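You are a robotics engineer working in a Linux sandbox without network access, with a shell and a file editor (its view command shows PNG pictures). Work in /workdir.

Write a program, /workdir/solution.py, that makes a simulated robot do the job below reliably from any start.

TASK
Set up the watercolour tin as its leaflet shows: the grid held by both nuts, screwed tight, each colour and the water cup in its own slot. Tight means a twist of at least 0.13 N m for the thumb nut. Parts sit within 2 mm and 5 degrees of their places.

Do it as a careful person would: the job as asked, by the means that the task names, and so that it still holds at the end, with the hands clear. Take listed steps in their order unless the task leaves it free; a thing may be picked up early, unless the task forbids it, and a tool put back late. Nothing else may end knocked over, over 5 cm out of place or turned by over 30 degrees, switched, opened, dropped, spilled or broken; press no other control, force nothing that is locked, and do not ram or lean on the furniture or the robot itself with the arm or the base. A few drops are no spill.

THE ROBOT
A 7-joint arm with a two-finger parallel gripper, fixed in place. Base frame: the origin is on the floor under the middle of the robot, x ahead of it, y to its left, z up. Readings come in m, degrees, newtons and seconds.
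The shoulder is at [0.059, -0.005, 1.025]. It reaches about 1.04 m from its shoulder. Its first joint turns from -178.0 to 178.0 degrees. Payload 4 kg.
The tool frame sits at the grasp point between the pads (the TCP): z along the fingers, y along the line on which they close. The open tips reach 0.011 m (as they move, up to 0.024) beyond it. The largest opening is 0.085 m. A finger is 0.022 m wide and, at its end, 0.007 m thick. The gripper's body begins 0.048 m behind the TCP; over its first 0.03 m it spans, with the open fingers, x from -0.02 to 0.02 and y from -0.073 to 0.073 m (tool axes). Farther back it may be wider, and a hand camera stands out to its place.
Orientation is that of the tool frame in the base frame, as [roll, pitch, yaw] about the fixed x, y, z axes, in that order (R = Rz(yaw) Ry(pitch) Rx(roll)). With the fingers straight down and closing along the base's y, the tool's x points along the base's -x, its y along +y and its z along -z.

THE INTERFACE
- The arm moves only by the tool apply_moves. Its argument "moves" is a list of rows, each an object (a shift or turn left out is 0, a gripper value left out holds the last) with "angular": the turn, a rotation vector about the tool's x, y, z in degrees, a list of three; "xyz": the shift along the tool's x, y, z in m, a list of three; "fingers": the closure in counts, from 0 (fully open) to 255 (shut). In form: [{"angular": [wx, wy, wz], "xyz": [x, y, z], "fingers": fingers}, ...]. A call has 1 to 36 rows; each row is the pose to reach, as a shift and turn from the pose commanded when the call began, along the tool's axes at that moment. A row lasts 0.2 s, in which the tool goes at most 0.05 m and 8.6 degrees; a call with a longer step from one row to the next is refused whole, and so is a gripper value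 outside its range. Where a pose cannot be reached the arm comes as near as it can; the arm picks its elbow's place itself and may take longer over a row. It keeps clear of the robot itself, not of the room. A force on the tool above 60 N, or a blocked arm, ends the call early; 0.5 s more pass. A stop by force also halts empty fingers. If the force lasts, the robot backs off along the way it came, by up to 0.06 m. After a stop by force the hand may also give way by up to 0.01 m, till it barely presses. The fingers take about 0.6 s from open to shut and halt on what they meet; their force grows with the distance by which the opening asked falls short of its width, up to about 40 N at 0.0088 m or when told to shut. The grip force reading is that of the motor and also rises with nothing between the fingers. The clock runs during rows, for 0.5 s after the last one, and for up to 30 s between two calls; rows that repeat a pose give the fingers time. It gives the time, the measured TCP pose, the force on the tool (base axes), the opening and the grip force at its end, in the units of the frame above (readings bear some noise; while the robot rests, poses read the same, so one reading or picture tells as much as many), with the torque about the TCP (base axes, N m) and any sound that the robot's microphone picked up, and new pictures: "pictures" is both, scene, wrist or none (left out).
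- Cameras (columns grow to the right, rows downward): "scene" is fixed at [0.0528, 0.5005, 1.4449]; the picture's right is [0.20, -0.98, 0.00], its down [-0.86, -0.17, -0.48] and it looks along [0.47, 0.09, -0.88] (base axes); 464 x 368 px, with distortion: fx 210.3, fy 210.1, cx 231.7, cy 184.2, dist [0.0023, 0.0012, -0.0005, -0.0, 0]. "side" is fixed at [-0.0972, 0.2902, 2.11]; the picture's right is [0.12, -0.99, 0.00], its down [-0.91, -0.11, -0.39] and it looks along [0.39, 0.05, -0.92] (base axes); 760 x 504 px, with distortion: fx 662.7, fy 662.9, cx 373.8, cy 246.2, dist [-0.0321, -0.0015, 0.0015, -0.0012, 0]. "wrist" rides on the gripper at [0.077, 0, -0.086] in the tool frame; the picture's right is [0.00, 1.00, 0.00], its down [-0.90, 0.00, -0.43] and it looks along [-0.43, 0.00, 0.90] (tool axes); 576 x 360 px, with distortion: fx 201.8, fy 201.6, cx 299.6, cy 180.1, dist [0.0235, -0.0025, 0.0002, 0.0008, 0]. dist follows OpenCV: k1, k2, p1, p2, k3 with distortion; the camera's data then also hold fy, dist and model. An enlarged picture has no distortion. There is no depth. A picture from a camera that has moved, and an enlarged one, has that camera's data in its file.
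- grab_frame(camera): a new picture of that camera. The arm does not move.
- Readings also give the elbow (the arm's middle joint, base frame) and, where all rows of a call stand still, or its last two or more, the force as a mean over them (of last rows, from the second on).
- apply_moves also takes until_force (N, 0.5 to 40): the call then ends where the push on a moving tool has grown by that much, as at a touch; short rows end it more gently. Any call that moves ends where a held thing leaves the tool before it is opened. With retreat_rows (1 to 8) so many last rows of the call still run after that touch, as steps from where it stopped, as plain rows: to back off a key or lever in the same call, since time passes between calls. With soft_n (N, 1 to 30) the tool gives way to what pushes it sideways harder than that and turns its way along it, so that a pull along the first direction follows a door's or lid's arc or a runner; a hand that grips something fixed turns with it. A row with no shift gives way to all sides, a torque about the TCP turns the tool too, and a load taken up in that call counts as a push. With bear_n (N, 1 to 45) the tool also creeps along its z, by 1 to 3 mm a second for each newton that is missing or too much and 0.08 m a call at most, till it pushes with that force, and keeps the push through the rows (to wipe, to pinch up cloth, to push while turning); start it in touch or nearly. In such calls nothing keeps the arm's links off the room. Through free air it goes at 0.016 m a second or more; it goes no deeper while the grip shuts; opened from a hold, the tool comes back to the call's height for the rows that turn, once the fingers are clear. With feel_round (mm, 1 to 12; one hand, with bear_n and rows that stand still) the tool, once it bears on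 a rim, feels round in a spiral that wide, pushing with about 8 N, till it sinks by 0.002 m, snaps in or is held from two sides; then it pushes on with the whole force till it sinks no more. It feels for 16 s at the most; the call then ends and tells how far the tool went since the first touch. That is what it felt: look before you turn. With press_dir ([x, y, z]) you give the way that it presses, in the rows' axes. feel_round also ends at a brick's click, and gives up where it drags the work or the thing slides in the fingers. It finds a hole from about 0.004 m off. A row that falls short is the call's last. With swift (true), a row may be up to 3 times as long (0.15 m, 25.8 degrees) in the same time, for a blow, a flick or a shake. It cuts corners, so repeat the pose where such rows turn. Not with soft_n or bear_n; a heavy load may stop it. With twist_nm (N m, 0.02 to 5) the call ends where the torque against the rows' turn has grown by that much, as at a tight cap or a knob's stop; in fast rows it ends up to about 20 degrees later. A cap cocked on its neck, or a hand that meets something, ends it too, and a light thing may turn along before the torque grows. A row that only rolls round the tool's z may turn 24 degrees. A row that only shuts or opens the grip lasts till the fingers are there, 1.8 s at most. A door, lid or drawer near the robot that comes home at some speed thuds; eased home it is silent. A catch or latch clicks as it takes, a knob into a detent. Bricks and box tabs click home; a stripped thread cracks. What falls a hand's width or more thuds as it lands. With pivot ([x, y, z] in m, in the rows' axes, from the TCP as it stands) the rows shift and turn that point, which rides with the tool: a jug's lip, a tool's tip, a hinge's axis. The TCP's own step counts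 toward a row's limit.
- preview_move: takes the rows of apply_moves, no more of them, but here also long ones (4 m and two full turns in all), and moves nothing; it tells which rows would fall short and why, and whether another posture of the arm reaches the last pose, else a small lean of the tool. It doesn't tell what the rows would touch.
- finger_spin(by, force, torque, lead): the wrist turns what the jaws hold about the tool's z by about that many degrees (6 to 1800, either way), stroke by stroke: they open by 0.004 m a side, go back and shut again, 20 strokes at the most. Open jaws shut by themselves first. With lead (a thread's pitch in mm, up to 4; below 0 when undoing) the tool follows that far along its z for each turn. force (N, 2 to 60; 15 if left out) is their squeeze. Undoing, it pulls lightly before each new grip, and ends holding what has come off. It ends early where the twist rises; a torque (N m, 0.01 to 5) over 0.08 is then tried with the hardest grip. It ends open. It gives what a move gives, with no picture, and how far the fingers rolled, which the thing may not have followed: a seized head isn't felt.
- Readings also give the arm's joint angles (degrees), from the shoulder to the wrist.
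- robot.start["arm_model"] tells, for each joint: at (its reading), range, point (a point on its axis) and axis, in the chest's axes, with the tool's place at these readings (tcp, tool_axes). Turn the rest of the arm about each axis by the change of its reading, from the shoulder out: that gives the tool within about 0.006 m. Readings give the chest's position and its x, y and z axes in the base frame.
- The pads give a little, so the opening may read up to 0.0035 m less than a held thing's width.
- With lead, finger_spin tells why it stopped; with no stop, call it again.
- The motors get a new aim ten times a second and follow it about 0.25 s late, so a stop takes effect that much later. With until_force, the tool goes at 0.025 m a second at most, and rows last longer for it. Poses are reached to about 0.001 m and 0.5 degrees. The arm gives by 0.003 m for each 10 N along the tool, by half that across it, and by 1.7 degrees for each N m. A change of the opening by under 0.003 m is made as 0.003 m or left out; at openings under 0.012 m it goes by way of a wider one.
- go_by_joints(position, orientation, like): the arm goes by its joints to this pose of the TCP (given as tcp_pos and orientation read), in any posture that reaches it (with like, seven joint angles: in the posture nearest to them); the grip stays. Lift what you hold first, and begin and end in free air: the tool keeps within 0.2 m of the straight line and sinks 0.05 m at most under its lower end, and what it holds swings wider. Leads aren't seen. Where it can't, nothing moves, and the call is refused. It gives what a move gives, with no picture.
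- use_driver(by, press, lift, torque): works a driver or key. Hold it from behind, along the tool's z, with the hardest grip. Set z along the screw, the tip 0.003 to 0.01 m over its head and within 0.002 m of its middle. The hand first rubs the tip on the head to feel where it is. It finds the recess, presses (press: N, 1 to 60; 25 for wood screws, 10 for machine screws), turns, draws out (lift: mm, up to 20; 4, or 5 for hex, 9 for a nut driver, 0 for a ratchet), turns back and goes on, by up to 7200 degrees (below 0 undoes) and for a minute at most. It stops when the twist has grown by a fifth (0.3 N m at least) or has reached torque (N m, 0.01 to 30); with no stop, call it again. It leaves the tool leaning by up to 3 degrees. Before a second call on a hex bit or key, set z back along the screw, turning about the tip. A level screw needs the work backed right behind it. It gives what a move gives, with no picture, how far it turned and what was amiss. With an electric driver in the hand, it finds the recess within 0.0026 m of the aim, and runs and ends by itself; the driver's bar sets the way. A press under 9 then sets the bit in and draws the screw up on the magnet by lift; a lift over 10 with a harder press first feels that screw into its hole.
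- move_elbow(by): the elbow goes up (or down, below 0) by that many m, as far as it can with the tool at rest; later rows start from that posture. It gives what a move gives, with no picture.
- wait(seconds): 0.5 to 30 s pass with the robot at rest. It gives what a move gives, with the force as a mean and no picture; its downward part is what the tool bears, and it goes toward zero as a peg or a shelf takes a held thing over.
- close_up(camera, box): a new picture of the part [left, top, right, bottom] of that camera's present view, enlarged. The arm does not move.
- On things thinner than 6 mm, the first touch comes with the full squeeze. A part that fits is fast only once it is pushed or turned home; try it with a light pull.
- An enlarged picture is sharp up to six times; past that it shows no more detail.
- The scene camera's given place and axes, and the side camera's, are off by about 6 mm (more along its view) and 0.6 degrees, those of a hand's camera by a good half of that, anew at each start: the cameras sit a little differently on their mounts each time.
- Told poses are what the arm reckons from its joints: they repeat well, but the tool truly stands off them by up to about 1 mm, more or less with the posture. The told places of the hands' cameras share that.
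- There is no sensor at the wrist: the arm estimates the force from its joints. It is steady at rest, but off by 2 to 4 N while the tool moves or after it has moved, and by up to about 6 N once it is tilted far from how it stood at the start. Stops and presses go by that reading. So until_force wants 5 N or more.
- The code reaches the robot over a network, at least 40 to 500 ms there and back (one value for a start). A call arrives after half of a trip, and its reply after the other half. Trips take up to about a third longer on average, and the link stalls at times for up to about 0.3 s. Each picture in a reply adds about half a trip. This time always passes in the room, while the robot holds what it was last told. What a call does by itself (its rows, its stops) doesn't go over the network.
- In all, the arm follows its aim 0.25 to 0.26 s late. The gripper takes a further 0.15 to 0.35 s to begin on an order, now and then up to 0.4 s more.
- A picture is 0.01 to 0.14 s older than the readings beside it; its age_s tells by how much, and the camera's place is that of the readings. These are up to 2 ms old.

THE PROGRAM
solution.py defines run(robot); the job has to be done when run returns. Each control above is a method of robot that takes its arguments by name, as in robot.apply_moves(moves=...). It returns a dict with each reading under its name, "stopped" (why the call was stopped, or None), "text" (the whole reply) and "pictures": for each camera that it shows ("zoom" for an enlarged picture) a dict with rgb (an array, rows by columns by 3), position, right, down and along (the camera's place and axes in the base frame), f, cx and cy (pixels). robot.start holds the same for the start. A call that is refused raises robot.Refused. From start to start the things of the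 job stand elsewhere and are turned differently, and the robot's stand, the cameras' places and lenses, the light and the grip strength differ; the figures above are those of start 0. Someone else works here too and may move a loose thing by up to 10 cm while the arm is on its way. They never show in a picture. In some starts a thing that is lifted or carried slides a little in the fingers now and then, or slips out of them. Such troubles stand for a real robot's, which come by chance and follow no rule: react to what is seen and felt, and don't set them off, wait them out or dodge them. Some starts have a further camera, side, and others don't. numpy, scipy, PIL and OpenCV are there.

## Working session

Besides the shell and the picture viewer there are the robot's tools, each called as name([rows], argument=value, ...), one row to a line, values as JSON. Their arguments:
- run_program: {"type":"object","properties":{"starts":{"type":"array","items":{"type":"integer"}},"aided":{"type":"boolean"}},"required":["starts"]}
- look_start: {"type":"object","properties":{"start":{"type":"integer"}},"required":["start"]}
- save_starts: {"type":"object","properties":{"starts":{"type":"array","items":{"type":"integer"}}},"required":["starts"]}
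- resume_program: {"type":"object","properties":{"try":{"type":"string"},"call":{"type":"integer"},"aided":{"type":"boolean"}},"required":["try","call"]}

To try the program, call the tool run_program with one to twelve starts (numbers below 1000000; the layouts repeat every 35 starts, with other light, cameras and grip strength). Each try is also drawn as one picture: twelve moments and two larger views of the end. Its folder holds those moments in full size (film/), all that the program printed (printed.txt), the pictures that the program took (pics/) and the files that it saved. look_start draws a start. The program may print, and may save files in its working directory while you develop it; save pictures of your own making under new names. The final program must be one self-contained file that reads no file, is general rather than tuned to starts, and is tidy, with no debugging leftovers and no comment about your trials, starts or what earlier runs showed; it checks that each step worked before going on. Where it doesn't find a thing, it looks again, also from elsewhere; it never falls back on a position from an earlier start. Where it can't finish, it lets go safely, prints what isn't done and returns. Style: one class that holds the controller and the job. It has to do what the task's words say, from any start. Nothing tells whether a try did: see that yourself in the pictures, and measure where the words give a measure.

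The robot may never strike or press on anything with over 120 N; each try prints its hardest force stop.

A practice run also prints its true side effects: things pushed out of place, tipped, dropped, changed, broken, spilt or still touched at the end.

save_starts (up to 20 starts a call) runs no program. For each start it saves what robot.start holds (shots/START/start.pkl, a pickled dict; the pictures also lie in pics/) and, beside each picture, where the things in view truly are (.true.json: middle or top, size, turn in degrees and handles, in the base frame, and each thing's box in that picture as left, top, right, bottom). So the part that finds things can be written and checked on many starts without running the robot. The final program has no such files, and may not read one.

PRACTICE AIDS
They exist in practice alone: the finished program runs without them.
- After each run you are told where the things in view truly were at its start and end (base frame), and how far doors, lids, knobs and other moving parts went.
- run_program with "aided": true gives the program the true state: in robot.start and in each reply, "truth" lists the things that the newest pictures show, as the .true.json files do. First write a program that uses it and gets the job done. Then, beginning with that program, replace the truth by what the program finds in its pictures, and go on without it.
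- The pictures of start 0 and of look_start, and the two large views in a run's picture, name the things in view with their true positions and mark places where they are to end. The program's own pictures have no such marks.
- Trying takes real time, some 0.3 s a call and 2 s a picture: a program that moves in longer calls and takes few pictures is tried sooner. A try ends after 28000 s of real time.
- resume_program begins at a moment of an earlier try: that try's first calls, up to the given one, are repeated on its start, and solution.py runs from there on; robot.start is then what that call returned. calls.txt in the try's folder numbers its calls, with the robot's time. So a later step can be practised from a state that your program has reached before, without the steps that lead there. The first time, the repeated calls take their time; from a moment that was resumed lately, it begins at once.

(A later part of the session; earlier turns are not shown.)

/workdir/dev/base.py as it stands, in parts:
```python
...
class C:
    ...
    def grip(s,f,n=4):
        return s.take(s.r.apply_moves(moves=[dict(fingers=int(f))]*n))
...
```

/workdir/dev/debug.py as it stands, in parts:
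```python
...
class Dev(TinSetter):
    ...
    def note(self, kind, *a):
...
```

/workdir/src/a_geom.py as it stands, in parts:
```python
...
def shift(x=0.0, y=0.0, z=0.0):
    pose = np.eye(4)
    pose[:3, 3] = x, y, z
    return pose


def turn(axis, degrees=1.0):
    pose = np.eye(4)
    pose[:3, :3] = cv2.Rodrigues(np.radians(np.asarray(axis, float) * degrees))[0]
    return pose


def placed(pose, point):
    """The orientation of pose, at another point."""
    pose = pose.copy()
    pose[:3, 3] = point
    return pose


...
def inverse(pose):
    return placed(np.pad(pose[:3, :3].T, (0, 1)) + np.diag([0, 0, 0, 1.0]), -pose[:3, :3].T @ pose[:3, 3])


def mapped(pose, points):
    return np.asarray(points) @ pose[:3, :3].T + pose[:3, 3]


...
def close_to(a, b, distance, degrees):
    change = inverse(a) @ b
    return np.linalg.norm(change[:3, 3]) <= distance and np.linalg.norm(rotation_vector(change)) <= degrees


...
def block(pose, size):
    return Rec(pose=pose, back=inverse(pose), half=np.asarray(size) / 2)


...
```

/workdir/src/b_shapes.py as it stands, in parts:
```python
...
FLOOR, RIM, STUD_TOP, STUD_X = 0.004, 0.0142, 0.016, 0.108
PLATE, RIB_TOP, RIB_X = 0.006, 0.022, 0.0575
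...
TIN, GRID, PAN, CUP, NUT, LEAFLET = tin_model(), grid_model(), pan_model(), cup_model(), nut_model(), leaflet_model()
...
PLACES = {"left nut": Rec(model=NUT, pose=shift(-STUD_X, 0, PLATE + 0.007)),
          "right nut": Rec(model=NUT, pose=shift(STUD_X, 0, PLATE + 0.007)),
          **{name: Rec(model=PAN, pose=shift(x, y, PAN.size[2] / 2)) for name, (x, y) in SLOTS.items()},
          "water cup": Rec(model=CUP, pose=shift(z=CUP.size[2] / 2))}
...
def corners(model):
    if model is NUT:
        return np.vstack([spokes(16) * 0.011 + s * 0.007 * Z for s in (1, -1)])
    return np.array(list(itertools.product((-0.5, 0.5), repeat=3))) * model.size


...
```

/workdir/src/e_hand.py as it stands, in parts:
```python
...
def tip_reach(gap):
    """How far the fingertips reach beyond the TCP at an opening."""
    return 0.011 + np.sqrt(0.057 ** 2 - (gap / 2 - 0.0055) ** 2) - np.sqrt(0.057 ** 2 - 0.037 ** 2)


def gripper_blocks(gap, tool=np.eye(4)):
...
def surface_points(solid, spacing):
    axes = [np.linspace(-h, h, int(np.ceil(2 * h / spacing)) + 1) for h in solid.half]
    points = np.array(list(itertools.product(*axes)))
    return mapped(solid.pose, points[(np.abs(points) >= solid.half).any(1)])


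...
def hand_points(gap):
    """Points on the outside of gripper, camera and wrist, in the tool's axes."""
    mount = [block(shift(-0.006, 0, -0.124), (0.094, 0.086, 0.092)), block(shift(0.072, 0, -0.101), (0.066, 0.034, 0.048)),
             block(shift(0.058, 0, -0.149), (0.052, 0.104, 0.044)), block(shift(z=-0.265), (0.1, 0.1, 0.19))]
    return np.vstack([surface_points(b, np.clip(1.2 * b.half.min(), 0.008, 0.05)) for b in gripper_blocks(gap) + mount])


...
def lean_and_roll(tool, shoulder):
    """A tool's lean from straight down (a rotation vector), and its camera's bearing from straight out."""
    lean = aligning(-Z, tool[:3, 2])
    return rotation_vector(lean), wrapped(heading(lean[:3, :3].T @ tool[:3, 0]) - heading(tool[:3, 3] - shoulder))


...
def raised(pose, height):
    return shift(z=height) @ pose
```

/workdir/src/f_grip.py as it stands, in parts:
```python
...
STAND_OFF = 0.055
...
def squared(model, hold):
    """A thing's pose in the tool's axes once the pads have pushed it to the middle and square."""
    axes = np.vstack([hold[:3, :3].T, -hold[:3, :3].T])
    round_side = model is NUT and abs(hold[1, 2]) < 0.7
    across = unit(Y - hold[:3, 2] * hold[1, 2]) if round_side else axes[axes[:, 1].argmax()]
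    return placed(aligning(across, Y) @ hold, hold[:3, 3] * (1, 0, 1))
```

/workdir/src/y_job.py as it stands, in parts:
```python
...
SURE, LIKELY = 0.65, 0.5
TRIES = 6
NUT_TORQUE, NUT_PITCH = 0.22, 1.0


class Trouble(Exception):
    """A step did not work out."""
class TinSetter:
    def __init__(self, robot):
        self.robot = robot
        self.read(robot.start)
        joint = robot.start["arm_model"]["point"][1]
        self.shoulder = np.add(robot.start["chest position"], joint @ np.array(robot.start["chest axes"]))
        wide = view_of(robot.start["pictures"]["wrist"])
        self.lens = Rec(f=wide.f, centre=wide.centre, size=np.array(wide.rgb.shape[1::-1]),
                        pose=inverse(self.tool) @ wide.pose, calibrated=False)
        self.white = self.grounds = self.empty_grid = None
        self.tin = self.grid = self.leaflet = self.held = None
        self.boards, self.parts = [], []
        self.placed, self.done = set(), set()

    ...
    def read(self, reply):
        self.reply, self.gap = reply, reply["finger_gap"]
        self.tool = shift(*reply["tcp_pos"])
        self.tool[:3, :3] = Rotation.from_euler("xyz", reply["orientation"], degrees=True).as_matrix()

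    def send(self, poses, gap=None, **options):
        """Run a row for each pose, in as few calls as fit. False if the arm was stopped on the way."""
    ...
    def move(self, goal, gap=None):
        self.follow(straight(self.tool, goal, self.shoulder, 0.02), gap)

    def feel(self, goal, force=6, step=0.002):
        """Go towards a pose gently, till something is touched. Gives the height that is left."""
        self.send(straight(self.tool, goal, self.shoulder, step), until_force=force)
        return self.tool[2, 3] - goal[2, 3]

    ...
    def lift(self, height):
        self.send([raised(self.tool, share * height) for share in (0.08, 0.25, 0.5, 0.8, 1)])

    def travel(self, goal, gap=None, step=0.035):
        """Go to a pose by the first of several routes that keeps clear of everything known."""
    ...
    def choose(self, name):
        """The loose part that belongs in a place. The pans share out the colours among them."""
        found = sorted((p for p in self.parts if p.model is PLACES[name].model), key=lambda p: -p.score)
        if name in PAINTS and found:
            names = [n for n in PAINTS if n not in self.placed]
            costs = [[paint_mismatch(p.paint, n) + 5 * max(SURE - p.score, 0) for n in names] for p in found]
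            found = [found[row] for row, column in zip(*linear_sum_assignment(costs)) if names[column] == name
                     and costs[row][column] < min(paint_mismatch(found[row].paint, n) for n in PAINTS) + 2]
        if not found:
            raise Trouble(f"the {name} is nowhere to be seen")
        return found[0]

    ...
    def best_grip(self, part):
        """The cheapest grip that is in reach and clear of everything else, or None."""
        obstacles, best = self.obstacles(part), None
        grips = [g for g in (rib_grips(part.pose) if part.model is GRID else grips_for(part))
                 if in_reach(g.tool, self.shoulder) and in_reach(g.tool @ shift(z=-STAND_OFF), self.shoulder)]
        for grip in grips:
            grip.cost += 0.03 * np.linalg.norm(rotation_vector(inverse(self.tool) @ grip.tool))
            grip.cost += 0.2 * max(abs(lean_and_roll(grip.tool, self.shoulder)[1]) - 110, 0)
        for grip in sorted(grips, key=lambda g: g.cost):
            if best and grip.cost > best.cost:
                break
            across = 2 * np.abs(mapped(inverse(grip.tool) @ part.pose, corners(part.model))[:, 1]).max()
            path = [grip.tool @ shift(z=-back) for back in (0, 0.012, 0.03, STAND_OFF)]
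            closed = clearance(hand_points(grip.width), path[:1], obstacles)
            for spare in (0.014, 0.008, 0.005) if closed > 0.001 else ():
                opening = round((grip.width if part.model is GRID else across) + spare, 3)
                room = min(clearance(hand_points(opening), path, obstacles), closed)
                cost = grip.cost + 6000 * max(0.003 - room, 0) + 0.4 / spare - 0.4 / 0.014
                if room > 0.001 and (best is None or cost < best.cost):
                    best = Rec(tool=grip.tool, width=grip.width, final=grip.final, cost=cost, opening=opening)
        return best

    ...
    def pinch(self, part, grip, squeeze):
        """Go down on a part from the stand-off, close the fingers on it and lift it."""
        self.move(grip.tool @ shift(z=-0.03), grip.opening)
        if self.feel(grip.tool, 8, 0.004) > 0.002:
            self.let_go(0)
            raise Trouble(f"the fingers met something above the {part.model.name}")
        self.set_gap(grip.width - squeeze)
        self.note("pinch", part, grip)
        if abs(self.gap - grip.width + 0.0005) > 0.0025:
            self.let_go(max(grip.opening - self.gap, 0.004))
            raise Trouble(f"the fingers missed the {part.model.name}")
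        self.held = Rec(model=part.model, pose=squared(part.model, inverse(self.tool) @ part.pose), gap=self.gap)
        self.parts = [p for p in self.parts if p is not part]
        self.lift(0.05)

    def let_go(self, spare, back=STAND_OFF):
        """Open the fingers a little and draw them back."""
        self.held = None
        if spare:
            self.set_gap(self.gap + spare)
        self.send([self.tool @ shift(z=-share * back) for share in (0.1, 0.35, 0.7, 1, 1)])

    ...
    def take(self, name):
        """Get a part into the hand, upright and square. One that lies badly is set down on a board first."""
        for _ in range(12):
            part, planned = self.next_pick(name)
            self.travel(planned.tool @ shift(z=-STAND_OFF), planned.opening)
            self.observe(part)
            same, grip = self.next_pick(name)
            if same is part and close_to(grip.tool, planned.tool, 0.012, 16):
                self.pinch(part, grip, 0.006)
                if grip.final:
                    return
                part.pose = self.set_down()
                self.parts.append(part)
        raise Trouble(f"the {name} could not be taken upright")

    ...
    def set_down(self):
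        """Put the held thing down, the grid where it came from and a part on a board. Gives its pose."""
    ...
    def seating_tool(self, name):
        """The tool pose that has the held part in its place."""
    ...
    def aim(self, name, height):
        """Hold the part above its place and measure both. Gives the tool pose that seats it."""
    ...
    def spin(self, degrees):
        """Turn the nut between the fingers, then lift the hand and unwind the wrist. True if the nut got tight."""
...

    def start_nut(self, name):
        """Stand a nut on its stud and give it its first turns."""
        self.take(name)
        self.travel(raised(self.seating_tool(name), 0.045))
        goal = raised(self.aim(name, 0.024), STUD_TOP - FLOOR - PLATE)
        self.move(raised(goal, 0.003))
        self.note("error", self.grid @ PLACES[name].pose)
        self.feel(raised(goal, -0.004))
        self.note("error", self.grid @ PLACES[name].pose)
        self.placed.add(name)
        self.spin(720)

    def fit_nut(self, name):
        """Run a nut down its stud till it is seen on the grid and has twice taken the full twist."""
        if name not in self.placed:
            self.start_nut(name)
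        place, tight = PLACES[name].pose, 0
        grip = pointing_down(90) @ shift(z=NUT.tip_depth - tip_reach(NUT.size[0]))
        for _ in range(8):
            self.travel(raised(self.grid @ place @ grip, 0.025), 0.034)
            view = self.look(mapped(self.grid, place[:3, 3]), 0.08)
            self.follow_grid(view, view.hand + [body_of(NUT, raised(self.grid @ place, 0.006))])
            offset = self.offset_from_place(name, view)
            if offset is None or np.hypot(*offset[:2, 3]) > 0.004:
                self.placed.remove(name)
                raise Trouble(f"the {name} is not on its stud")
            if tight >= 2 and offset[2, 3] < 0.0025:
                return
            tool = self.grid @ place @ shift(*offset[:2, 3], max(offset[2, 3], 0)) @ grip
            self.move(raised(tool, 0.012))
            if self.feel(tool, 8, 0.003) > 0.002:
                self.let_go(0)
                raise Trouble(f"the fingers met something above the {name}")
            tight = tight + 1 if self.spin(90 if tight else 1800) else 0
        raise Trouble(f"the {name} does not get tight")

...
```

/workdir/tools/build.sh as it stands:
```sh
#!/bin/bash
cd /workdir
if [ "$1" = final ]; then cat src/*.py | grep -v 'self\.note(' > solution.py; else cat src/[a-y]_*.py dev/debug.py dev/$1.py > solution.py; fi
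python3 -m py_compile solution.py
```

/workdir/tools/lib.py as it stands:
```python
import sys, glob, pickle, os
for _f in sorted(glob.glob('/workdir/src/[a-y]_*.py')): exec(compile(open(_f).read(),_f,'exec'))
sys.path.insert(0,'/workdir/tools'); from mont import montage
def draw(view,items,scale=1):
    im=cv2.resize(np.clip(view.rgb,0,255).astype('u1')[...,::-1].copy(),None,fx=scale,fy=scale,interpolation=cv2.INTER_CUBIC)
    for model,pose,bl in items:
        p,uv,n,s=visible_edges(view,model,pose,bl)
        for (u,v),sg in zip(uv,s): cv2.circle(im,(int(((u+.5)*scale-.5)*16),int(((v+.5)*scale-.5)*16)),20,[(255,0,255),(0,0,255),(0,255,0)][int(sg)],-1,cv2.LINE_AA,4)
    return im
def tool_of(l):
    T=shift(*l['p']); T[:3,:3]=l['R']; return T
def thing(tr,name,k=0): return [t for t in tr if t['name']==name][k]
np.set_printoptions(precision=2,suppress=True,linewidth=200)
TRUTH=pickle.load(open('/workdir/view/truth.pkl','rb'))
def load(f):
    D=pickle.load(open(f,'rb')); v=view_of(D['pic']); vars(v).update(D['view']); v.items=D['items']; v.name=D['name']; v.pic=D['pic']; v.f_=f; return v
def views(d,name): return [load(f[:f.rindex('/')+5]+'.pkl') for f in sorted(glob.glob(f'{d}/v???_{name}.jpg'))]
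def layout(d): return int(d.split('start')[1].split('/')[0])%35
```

run_program(starts=[28,8,0,1], aided=true)

```text
start 28: the program ran to its end; ended at 264 s after 128 calls; force stops 0; side effects: pt nut0 is still touched; picture: runs/019_start28/film.png
truly, at the start (base frame, m): studio paint tin middle [0.475, 0.311, 0.749], turned -45.0 degrees; pan grid middle [0.265, 0.526, 0.76], turned -48.0 degrees; water cup middle [0.094, 0.658, 0.754], turned 110.0 degrees; yellow paint pan middle [0.87, 0.208, 0.748], turned -179.0 degrees; orange paint pan middle [0.376, 0.226, 0.748], turned -33.0 degrees; red paint pan middle [0.782, -0.01, 0.748], turned -7.0 degrees; pink paint pan middle [0.765, 0.122, 0.757], turned 79.0 degrees; purple paint pan middle [0.611, -0.091, 0.748], turned 137.0 degrees; blue paint pan middle [0.637, 0.07, 0.757], turned 106.0 degrees; teal paint pan middle [0.68, 0.306, 0.748], turned 60.0 degrees; green paint pan middle [0.56, 0.179, 0.751], turned 55.0 degrees; brown paint pan middle [0.736, 0.056, 0.757], turned -53.0 degrees; black paint pan middle [0.571, 0.053, 0.757], turned -12.0 degrees; thumb nut middle [0.118, 0.463, 0.75], turned -45.0 degrees; thumb nut middle [0.254, 0.293, 0.747], turned -130.0 degrees; pan board middle [0.659, 0.085, 0.744], turned -45.0 degrees
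truly, at the end (base frame, m): studio paint tin middle [0.475, 0.31, 0.749], turned -45.0 degrees; pan grid middle [0.475, 0.31, 0.755], turned -44.0 degrees; water cup middle [0.094, 0.658, 0.754], turned 110.0 degrees; yellow paint pan middle [0.87, 0.208, 0.748], turned -179.0 degrees; orange paint pan middle [0.376, 0.226, 0.748], turned -33.0 degrees; red paint pan middle [0.782, -0.01, 0.748], turned -7.0 degrees; pink paint pan middle [0.765, 0.122, 0.757], turned 79.0 degrees; purple paint pan middle [0.611, -0.091, 0.748], turned 137.0 degrees; blue paint pan middle [0.637, 0.07, 0.757], turned 106.0 degrees; teal paint pan middle [0.68, 0.306, 0.748], turned 60.0 degrees; green paint pan middle [0.56, 0.179, 0.751], turned 55.0 degrees; brown paint pan middle [0.736, 0.056, 0.757], turned -53.0 degrees; black paint pan middle [0.571, 0.053, 0.757], turned -12.0 degrees; thumb nut middle [0.397, 0.386, 0.792], turned 143.0 degrees; thumb nut middle [0.254, 0.293, 0.747], turned -130.0 degrees; grid board middle [0.235, 0.505, 0.744], turned -48.0 degrees

start 8: the program ran to its end; ended at 291 s after 128 calls; force stops 0; side effects: pt nut0 is still touched; picture: runs/019_start8/film.png
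truly, at the start (base frame, m): studio paint tin middle [0.404, 0.453, 0.749], turned -45.0 degrees; pan grid middle [0.183, 0.682, 0.76], turned -41.0 degrees; water cup middle [0.059, 0.592, 0.759], turned 33.0 degrees; yellow paint pan middle [0.285, 0.378, 0.748], turned -45.0 degrees; orange paint pan middle [0.683, 0.368, 0.751], turned -101.0 degrees; red paint pan middle [0.33, 0.297, 0.748], turned 116.0 degrees; pink paint pan middle [0.594, 0.293, 0.757], turned -114.0 degrees; purple paint pan middle [0.363, 0.224, 0.748], turned -142.0 degrees; blue paint pan middle [0.5, 0.121, 0.755], turned -91.0 degrees; teal paint pan middle [0.52, 0.261, 0.757], turned -65.0 degrees; green paint pan middle [0.75, 0.166, 0.748], turned 166.0 degrees; brown paint pan middle [0.665, 0.204, 0.757], turned -55.0 degrees; black paint pan middle [0.767, 0.254, 0.755], turned -99.0 degrees; thumb nut middle [0.16, 0.506, 0.75], turned -35.0 degrees; thumb nut middle [0.255, 0.41, 0.747], turned 34.0 degrees; pan board middle [0.589, 0.236, 0.744], turned -47.0 degrees
truly, at the end (base frame, m): studio paint tin middle [0.403, 0.453, 0.749], turned -45.0 degrees; pan grid middle [0.404, 0.453, 0.755], turned -45.0 degrees; water cup middle [0.059, 0.592, 0.759], turned 33.0 degrees; yellow paint pan middle [0.285, 0.378, 0.748], turned -45.0 degrees; orange paint pan middle [0.683, 0.368, 0.751], turned -101.0 degrees; red paint pan middle [0.33, 0.297, 0.748], turned 116.0 degrees; pink paint pan middle [0.594, 0.293, 0.757], turned -114.0 degrees; purple paint pan middle [0.363, 0.224, 0.748], turned -142.0 degrees; blue paint pan middle [0.5, 0.121, 0.755], turned -91.0 degrees; teal paint pan middle [0.52, 0.261, 0.757], turned -65.0 degrees; green paint pan middle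 [0.75, 0.166, 0.748], turned 166.0 degrees; brown paint pan middle [0.665, 0.204, 0.757], turned -55.0 degrees; black paint pan middle [0.767, 0.254, 0.755], turned -99.0 degrees; thumb nut middle [0.327, 0.529, 0.792], turned -127.0 degrees; thumb nut middle [0.255, 0.41, 0.747], turned 34.0 degrees; grid board middle [0.162, 0.657, 0.744], turned -41.0 degrees

start 0: the program ran to its end; ended at 135 s after 71 calls; force stops 0; side effects: pt nut1 is still touched; picture: runs/019_start0/film.png
truly, at the start (base frame, m): studio paint tin middle [0.43, 0.496, 0.749], turned -44.0 degrees; pan grid middle [0.223, 0.709, 0.76], turned -45.0 degrees; water cup middle [0.111, 0.634, 0.763], turned 41.0 degrees; yellow paint pan middle [0.697, 0.349, 0.757], turned 175.0 degrees; orange paint pan middle [0.442, 0.323, 0.748], turned -59.0 degrees; red paint pan middle [0.636, 0.429, 0.757], turned 42.0 degrees; pink paint pan middle [0.636, 0.184, 0.757], turned 102.0 degrees; purple paint pan middle [0.682, 0.285, 0.757], turned 7.0 degrees; blue paint pan middle [0.526, 0.286, 0.757], turned -156.0 degrees; teal paint pan middle [0.495, 0.162, 0.748], turned -130.0 degrees; green paint pan middle [0.752, 0.194, 0.753], turned -142.0 degrees; brown paint pan middle [0.7, 0.232, 0.757], turned -53.0 degrees; black paint pan middle [0.569, 0.37, 0.757], turned -176.0 degrees; thumb nut middle [0.189, 0.558, 0.756], turned 82.0 degrees; thumb nut middle [0.321, 0.416, 0.747], turned -171.0 degrees; pan board middle [0.624, 0.262, 0.744], turned -45.0 degrees
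truly, at the end (base frame, m): studio paint tin middle [0.432, 0.492, 0.749], turned -43.0 degrees; pan grid middle [0.433, 0.491, 0.755], turned -44.0 degrees; water cup middle [0.111, 0.634, 0.763], turned 41.0 degrees; yellow paint pan middle [0.697, 0.349, 0.757], turned 175.0 degrees; orange paint pan middle [0.442, 0.323, 0.748], turned -59.0 degrees; red paint pan middle [0.636, 0.429, 0.757], turned 42.0 degrees; pink paint pan middle [0.636, 0.184, 0.757], turned 102.0 degrees; purple paint pan middle [0.682, 0.285, 0.757], turned 7.0 degrees; blue paint pan middle [0.526, 0.286, 0.757], turned -156.0 degrees; teal paint pan middle [0.495, 0.162, 0.748], turned -130.0 degrees; green paint pan middle [0.752, 0.194, 0.753], turned -142.0 degrees; brown paint pan middle [0.7, 0.232, 0.757], turned -53.0 degrees; black paint pan middle [0.569, 0.37, 0.757], turned -176.0 degrees; thumb nut middle [0.189, 0.558, 0.756], turned 82.0 degrees; thumb nut middle [0.354, 0.571, 0.783], turned -156.0 degrees; grid board middle [0.199, 0.686, 0.744], turned -45.0 degrees
the tin is not where it was

start 1: the program ran to its end; ended at 172 s after 89 calls; force stops 0; side effects: pt nut1 is still touched; picture: runs/019_start1/film.png
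truly, at the start (base frame, m): studio paint tin middle [0.475, 0.382, 0.749], turned -45.0 degrees; pan grid middle [0.257, 0.616, 0.76], turned -45.0 degrees; water cup middle [0.071, 0.601, 0.761], turned -169.0 degrees; yellow paint pan middle [0.786, 0.052, 0.748], turned 70.0 degrees; orange paint pan middle [0.717, 0.05, 0.757], turned 68.0 degrees; red paint pan middle [0.518, 0.51, 0.748], turned -78.0 degrees; pink paint pan middle [0.389, 0.244, 0.748], turned -124.0 degrees; purple paint pan middle [0.663, 0.317, 0.757], turned 70.0 degrees; blue paint pan middle [0.62, 0.044, 0.757], turned 99.0 degrees; teal paint pan middle [0.684, 0.204, 0.757], turned -140.0 degrees; green paint pan middle [0.82, 0.136, 0.754], turned -111.0 degrees; brown paint pan middle [0.731, 0.126, 0.757], turned -53.0 degrees; black paint pan middle [0.739, 0.181, 0.757], turned 47.0 degrees; thumb nut middle [0.135, 0.484, 0.747], turned 138.0 degrees; thumb nut middle [0.31, 0.386, 0.747], turned -67.0 degrees; pan board middle [0.655, 0.155, 0.744], turned -45.0 degrees
truly, at the end (base frame, m): studio paint tin middle [0.475, 0.386, 0.761], turned -45.0 degrees; pan grid middle [0.476, 0.385, 0.767], turned -45.0 degrees; water cup middle [0.071, 0.601, 0.761], turned -169.0 degrees; yellow paint pan middle [0.786, 0.052, 0.748], turned 70.0 degrees; orange paint pan middle [0.717, 0.05, 0.757], turned 68.0 degrees; red paint pan middle [0.518, 0.51, 0.748], turned -78.0 degrees; pink paint pan middle [0.389, 0.244, 0.748], turned -124.0 degrees; purple paint pan middle [0.663, 0.317, 0.757], turned 70.0 degrees; blue paint pan middle [0.62, 0.044, 0.757], turned 99.0 degrees; teal paint pan middle [0.684, 0.204, 0.757], turned -140.0 degrees; green paint pan middle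 [0.82, 0.136, 0.754], turned -111.0 degrees; brown paint pan middle [0.731, 0.126, 0.757], turned -53.0 degrees; black paint pan middle [0.739, 0.181, 0.757], turned 47.0 degrees; thumb nut middle [0.135, 0.484, 0.747], turned 138.0 degrees; thumb nut middle [0.4, 0.461, 0.783], turned -68.0 degrees; grid board middle [0.234, 0.593, 0.744], turned -45.0 degrees
the tin is not where it was
```

```bash
cd /workdir && for k in 28 8 0 1; do echo == $k; sed -n '/TRUTH/,$p' runs/019_start$k/log.txt | grep -v " hold \| grid score" | sed 's/TRUTH \[/T/; s/the commanded.*//' | cut -c1-215 | grep -v "^T" ; done; grep TRUTH runs/019_start1/log.txt | cut -c1-130
```

```text
== 28
OFF (0, 0)
77 144s error [-0.05  0.16  1.81  0.1  -0.88 20.94] F [0.8, 1.8, 1.4] 
78 145s error [ 0.02  0.23 -0.89  0.1  -0.88 20.94] F [-0.4, 0.2, 3.6] 
OFF (0.001, 0)
84 152s error [ 0.59  0.24  2.78 -0.11 -0.13 21.  ] F [-2.2, 2.0, 2.0] 
85 153s error [ 0.67  0.77  0.18 -0.01 -0.15 20.9 ] F [-0.7, 2.0, 2.4] 
OFF (0, 0.001)
91 160s error [ 0.1   1.44  7.65 -0.38  0.18 20.84] F [-1.5, 0.3, 1.3] stopped
92 162s error [-0.01  1.23  7.15 -0.36  0.28 20.84] F [-2.8, -1.2, 6.4] 
93 164s error [ 0.62  0.73 -0.06  0.2  -0.02 20.84] F [0.1, 2.5, 1.9] stopped
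['the tool went since the first touch: [0.0001, -0.0007, -0.0072]', 'stopped in row 3: it sank and bears again, or is held from two sides; 
OFF (-0.0015, 0)
99 171s error [-1.26  0.15  7.27 -0.47  0.33 20.93] F [0.3, -0.2, 1.4] stopped
100 172s error [-0.94  0.6   6.87 -0.38  0.22 20.93] F [0.8, -1.8, 4.8] 
101 190s error [-0.22  0.28 -0.54 -0.11  0.06 19.73] F [0.9, 5.1, 8.7] 
['the tool went since the first touch: [0.0004, -0.0005, -0.0001]']
OFF (0, -0.0025)
107 196s error [ 0.61 -1.94  7.25 -0.18  0.26 20.74] F [0.3, 1.2, 1.9] stopped
108 198s error [ 0.57 -1.94  7.14  0.    0.13 20.74] F [1.1, 0.3, 5.3] 
109 201s error [-0.48 -1.18 -0.86 -0.1   0.14 20.84] F [0.2, 2.3, 3.7] stopped
['the tool went since the first touch: [-0.0001, 0.001, -0.0079]', 'stopped in row 3: it sank and bears again, or is held from two sides; 
OFF (0, 0)
115 208s error [-0.13 -0.06  2.26 -0.16  0.55 21.12] F [-0.7, 3.1, 2.3] 
116 210s error [-0.27 -0.2  -0.34 -0.16  0.55 21.12] F [0.8, 1.5, 2.9] 
122 216s error [ 0.55 -0.15  1.78 -0.06  0.05 20.52] F [-0.4, 1.4, 1.1] 
['fingers rolled: 400.0', 'strokes: 4'] 0.0315 0.0009202421960869955
['fingers rolled: -250.0', 'strokes: 2', 'stopped: it has come off its thread and is still held'] 0.0203 0.006220242196087078
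== 8
OFF (0, 0)
76 158s error [-0.54  0.31  6.89  0.95 -0.22 37.56] F [-0.4, 2.0, -0.5] stopped
77 160s error [-0.33  0.1   2.59  0.95 -0.22 37.56] F [-0.3, 1.0, -0.6] 
OFF (0.001, 0)
83 168s error [ 1.2  -0.05  7.78  0.99 -0.2  37.53] F [-1.6, -1.2, 1.1] stopped
84 170s error [ 1.13  0.16  7.68  0.99 -0.2  37.53] F [-2.3, -2.6, 5.5] 
85 177s error [-2.3  -1.19 -0.03  1.47 -0.69 37.23] F [-0.8, 1.4, 2.7] stopped
['the tool went since the first touch: [-0.0034, 0.0015, -0.008]', 'stopped in row 3: it sank and bears again, or is held from two sides; 
OFF (0, 0.001)
91 186s error [ 0.25  0.83  7.52  0.55 -0.14 37.25] F [-2.8, -0.1, 1.6] stopped
92 187s error [ 0.22  0.98  7.52  0.58 -0.05 37.35] F [-3.6, -1.4, 6.1] 
93 194s error [-2.11 -0.97 -0.59  0.99 -0.4  37.15] F [-0.6, -0.5, 0.7] stopped
['the tool went since the first touch: [-0.003, 0.0002, -0.008]', 'stopped in row 3: it sank and bears again, or is held from two sides; 
OFF (-0.0015, 0)
99 203s error [-2.08  0.25  1.86  0.23 -0.34 37.29] F [-0.7, 0.3, 2.0] 
100 205s error [-1.69  0.29 -0.74  0.36 -0.28 37.19] F [-0.5, -0.7, 4.7] 
OFF (0, -0.0025)
106 213s error [-0.23 -2.1   7.92  0.11 -0.36 37.26] F [-2.0, 0.9, 1.3] stopped
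107 214s error [-0.34 -2.03  7.92  0.14 -0.27 37.26] F [-2.7, -0.5, 5.8] 
108 218s error [-0.97 -1.4  -0.08  0.4  -0.14 37.66] F [-0.8, 2.7, 1.3] stopped
['the tool went since the first touch: [0.0001, 0.0009, -0.008]', 'stopped in row 3: it sank and bears again, or is held from two sides; 
OFF (0, 0)
114 227s error [ 0.29 -0.05  7.48  0.01 -0.44 37.57] F [-0.6, -1.2, 0.6] stopped
115 228s error [ 0.21  0.16  7.48  0.01 -0.44 37.57] F [-1.5, -3.1, 6.5] 
116 234s error [-3.15 -1.78 -0.44  1.11 -0.7  37.46] F [-0.7, -0.5, 1.1] stopped
['the tool went since the first touch: [-0.0042, 0.0008, -0.008]', 'stopped in row 3: it sank and bears again, or is held from two sides; 
122 242s error [-0.83 -0.91  7.83 -1.4   0.   37.46] F [-1.4, 0.8, 1.2] stopped
['fingers rolled: 400.0', 'strokes: 4'] 0.0316 0.00789719696190605
['fingers rolled: -250.0', 'strokes: 2', 'stopped: it has come off its thread and is still held'] 0.0205 0.012897196961906054
== 0
OFF (0, 0)
65 113s error [ 0.57 -0.39  5.54 -0.62  0.27 46.11] F [-1.5, -0.7, 1.8] stopped
66 115s error [ 0.5  -0.32  5.54 -0.62  0.27 46.11] F [-2.4, -2.5, 6.2] 
67 132s error [ 0.63 -0.6   3.64 -0.34  0.38 45.31] F [0.0, 2.5, 7.4] 
['the tool went since the first touch: [-0.0002, -0.0005, -0.0021]']
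== 1
OFF (0, 0)
67 104s error [-0.14  0.48  5.65 -0.94  0.84 45.69] F [-0.5, -0.1, 0.9] stopped
68 106s error [-0.14  0.52  5.65 -0.84  0.8  45.69] F [-1.4, -1.6, 5.5] 
69 122s error [-0.28  0.66  4.84 -0.71  1.08 44.79] F [-0.3, 2.5, 5.3] 
['the tool went since the first touch: [0.0, 0.0003, -0.0008]']
OFF (0.001, 0)
75 128s error [ 1.02 -0.17  6.01 -0.18  0.29 45.74] F [0.8, 0.0, 0.8] stopped
76 129s error [ 1.09 -0.1   6.01 -0.18  0.29 45.74] F [-1.9, -2.5, 6.0] 
77 146s error [ 0.58  0.29  5.2  -0.25 -0.12 44.84] F [1.7, -2.7, 6.5] 
['the tool went since the first touch: [0.0, 0.0005, -0.0008]']
OFF (0, 0.001)
83 152s error [-0.23  1.59  7.57  0.52  1.38 45.64] F [-0.2, 0.3, 0.2] stopped
84 153s error [-0.3   1.8   7.47  0.52  1.38 45.64] F [-1.4, -1.3, 6.4] 
85 170s error [ 0.74 -1.27  4.08  1.6   1.02 44.85] F [-0.4, 1.3, 7.4] 
['the tool went since the first touch: [-0.0017, -0.003, -0.0034]']
TRUTH [([0.475, 0.382, 0.749], 0, -45.0), ([0.135, 0.484, 0.747], 0, 138.0), ([0.399, 0.457, 0.801], 2, -66.0)]
TRUTH [([0.477, 0.381, 0.749], 0, -45.0), ([0.135, 0.484, 0.747], 0, 138.0), ([0.401, 0.457, 0.773], 0, -68.0)]
TRUTH [([0.476, 0.383, 0.754], 2, -45.0), ([0.135, 0.484, 0.747], 0, 138.0), ([0.401, 0.459, 0.772], 2, -68.0)]
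TRUTH [([0.478, 0.382, 0.754], 2, -45.0), ([0.135, 0.484, 0.747], 0, 138.0), ([0.402, 0.458, 0.771], 2, -68.0)]
```

```bash
cd /workdir && python3 - <<'E'
def sub(p, a, b):
    s=open(p).read(); assert s.count(a)==1,(p,a,s.count(a)); open(p,'w').write(s.replace(a,b))
J='src/y_job.py'
sub(J,"""        self.boards, self.parts = [], []
""","""        self.boards, self.parts, self.failed_grips = [], [], []
""")
sub(J,"""        found = sorted((p for p in self.parts if p.model is PLACES[name].model), key=lambda p: -p.score)
""","""        found = sorted((p for p in self.parts if p.model is PLACES[name].model),
                       key=lambda p: 5 * max(SURE - p.score, 0) + np.linalg.norm((p.pose - self.tool)[:3, 3]))
""")
sub(J,"""            grip.cost += 0.2 * max(abs(lean_and_roll(grip.tool, self.shoulder)[1]) - 110, 0)
""","""            grip.cost += 0.2 * max(abs(lean_and_roll(grip.tool, self.shoulder)[1]) - 110, 0)
            grip.cost += 70 * sum(close_to(grip.tool, tool, 0.006, 12) for tool in self.failed_grips)
            grip.cost -= 10 * close_to(grip.tool @ shift(z=-STAND_OFF), self.tool, 0.012, 8)
""")
sub(J,"""            across = 2 * np.abs(mapped(inverse(grip.tool) @ part.pose, corners(part.model))[:, 1]).max()
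""","""            across = 2 * np.abs(mapped(inverse(grip.tool) @ part.pose, corners(part.model))[:, 1]).max()
            grip.across = grip.width if part.model is GRID else across
""")
sub(J,"""                opening = round((grip.width if part.model is GRID else across) + spare, 3)
""","""                opening = round(grip.across + spare, 3)
""")
sub(J,"""                    best = Rec(tool=grip.tool, width=grip.width, final=grip.final, cost=cost, opening=opening)
""","""                    best = Rec(**{**vars(grip), "cost": cost, "opening": opening})
""")
sub(J,"""        self.move(grip.tool @ shift(z=-0.03), grip.opening)
        if self.feel(grip.tool, 8, 0.004) > 0.002:
            self.let_go(0)
""","""        self.move(grip.tool @ shift(z=-0.03), grip.opening)
        if self.feel(grip.tool, 8, 0.004) > 0.002:
            self.failed_grips.append(grip.tool)
            self.let_go(0)
""")
sub(J,"""        if abs(self.gap - grip.width + 0.0005) > 0.0025:
            self.let_go(max(grip.opening - self.gap, 0.004))
            raise Trouble(f"the fingers missed the {part.model.name}")
        self.held = Rec(model=part.model, pose=squared(part.model, inverse(self.tool) @ part.pose), gap=self.gap)
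""","""        if not grip.width - 0.003 < self.gap < grip.across + 0.002:
            self.failed_grips.append(grip.tool)
            self.let_go(max(grip.opening - self.gap, 0.004))
            raise Trouble(f"the fingers missed the {part.model.name}")
        hold = inverse(self.tool) @ part.pose
        hold = squared(part.model, hold) if grip.final or self.gap < grip.width + 0.0015 else hold
        self.held = Rec(model=part.model, pose=hold, gap=min(self.gap, grip.width))
""")
s=open(J).read(); a=s.index("    def start_nut"); b=s.index("    def fit_nut")
s=s[:a]+'''    def start_nut(self, name):
        """Stand a nut on its stud and give it its first turns. One that slides down the stud is turned over."""
        for _ in range(3):
            self.take(name)
            self.travel(raised(self.seating_tool(name), 0.045))
            goal = self.aim(name, 0.024)
            self.move(raised(goal, THREAD + 0.003))
            self.note("error", self.grid @ PLACES[name].pose)
            if self.feel(goal) > THREAD + 0.0005:
                self.note("error", self.grid @ PLACES[name].pose)
                self.send([self.tool] * 3, bear_n=8, feel_round=2)
            self.note("error", self.grid @ PLACES[name].pose)
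            if self.tool[2, 3] - goal[2, 3] > 0.0022:
                self.placed.add(name)
                self.spin(720)
                return
            self.held.pose = self.held.pose @ turn(X, 180)
            self.lift(0.04)
            self.parts.append(Rec(model=NUT, pose=self.set_down(), score=1.0))
        raise Trouble(f"the {name} does not take the thread")

'''+s[b:]
s=s.replace("NUT_TORQUE, NUT_PITCH = 0.22, 1.0\n","NUT_TORQUE, NUT_PITCH, THREAD = 0.22, 1.0, STUD_TOP - FLOOR - PLATE\n")
s=s.replace("""        for _ in range(12):
            part, planned""","""        for _ in range(16):
            part, planned""")
open(J,'w').write(s)
sub('src/e_hand.py',"""    return np.vstack([surface_points(b, np.clip(1.2 * b.half.min(), 0.008, 0.05)) for b in gripper_blocks(gap) + mount])
""","""    tips = [block(shift(0, side * (gap / 2 + 0.0035), tip_reach(gap) - 0.005), (0.022, 0.007, 0.01)) for side in (1, -1)]
    return np.vstack([surface_points(b, np.clip(1.2 * b.half.min(), 0.008, 0.05)) for b in gripper_blocks(gap) + mount]
                     + [surface_points(b, (0.0025, 0.007, 0.0025)) for b in tips])
""")
sub('src/e_hand.py',"""    axes = [np.linspace(-h, h, int(np.ceil(2 * h / spacing)) + 1) for h in solid.half]
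""","""    axes = [np.linspace(-h, h, int(count) + 1) for h, count in zip(solid.half, np.ceil(2 * solid.half / spacing))]
""")
E
tools/build.sh m3 && python3 - <<'E'
exec(open('/workdir/tools/lib.py').read())
print(len(hand_points(0.036)))
E
```

```text
762
```

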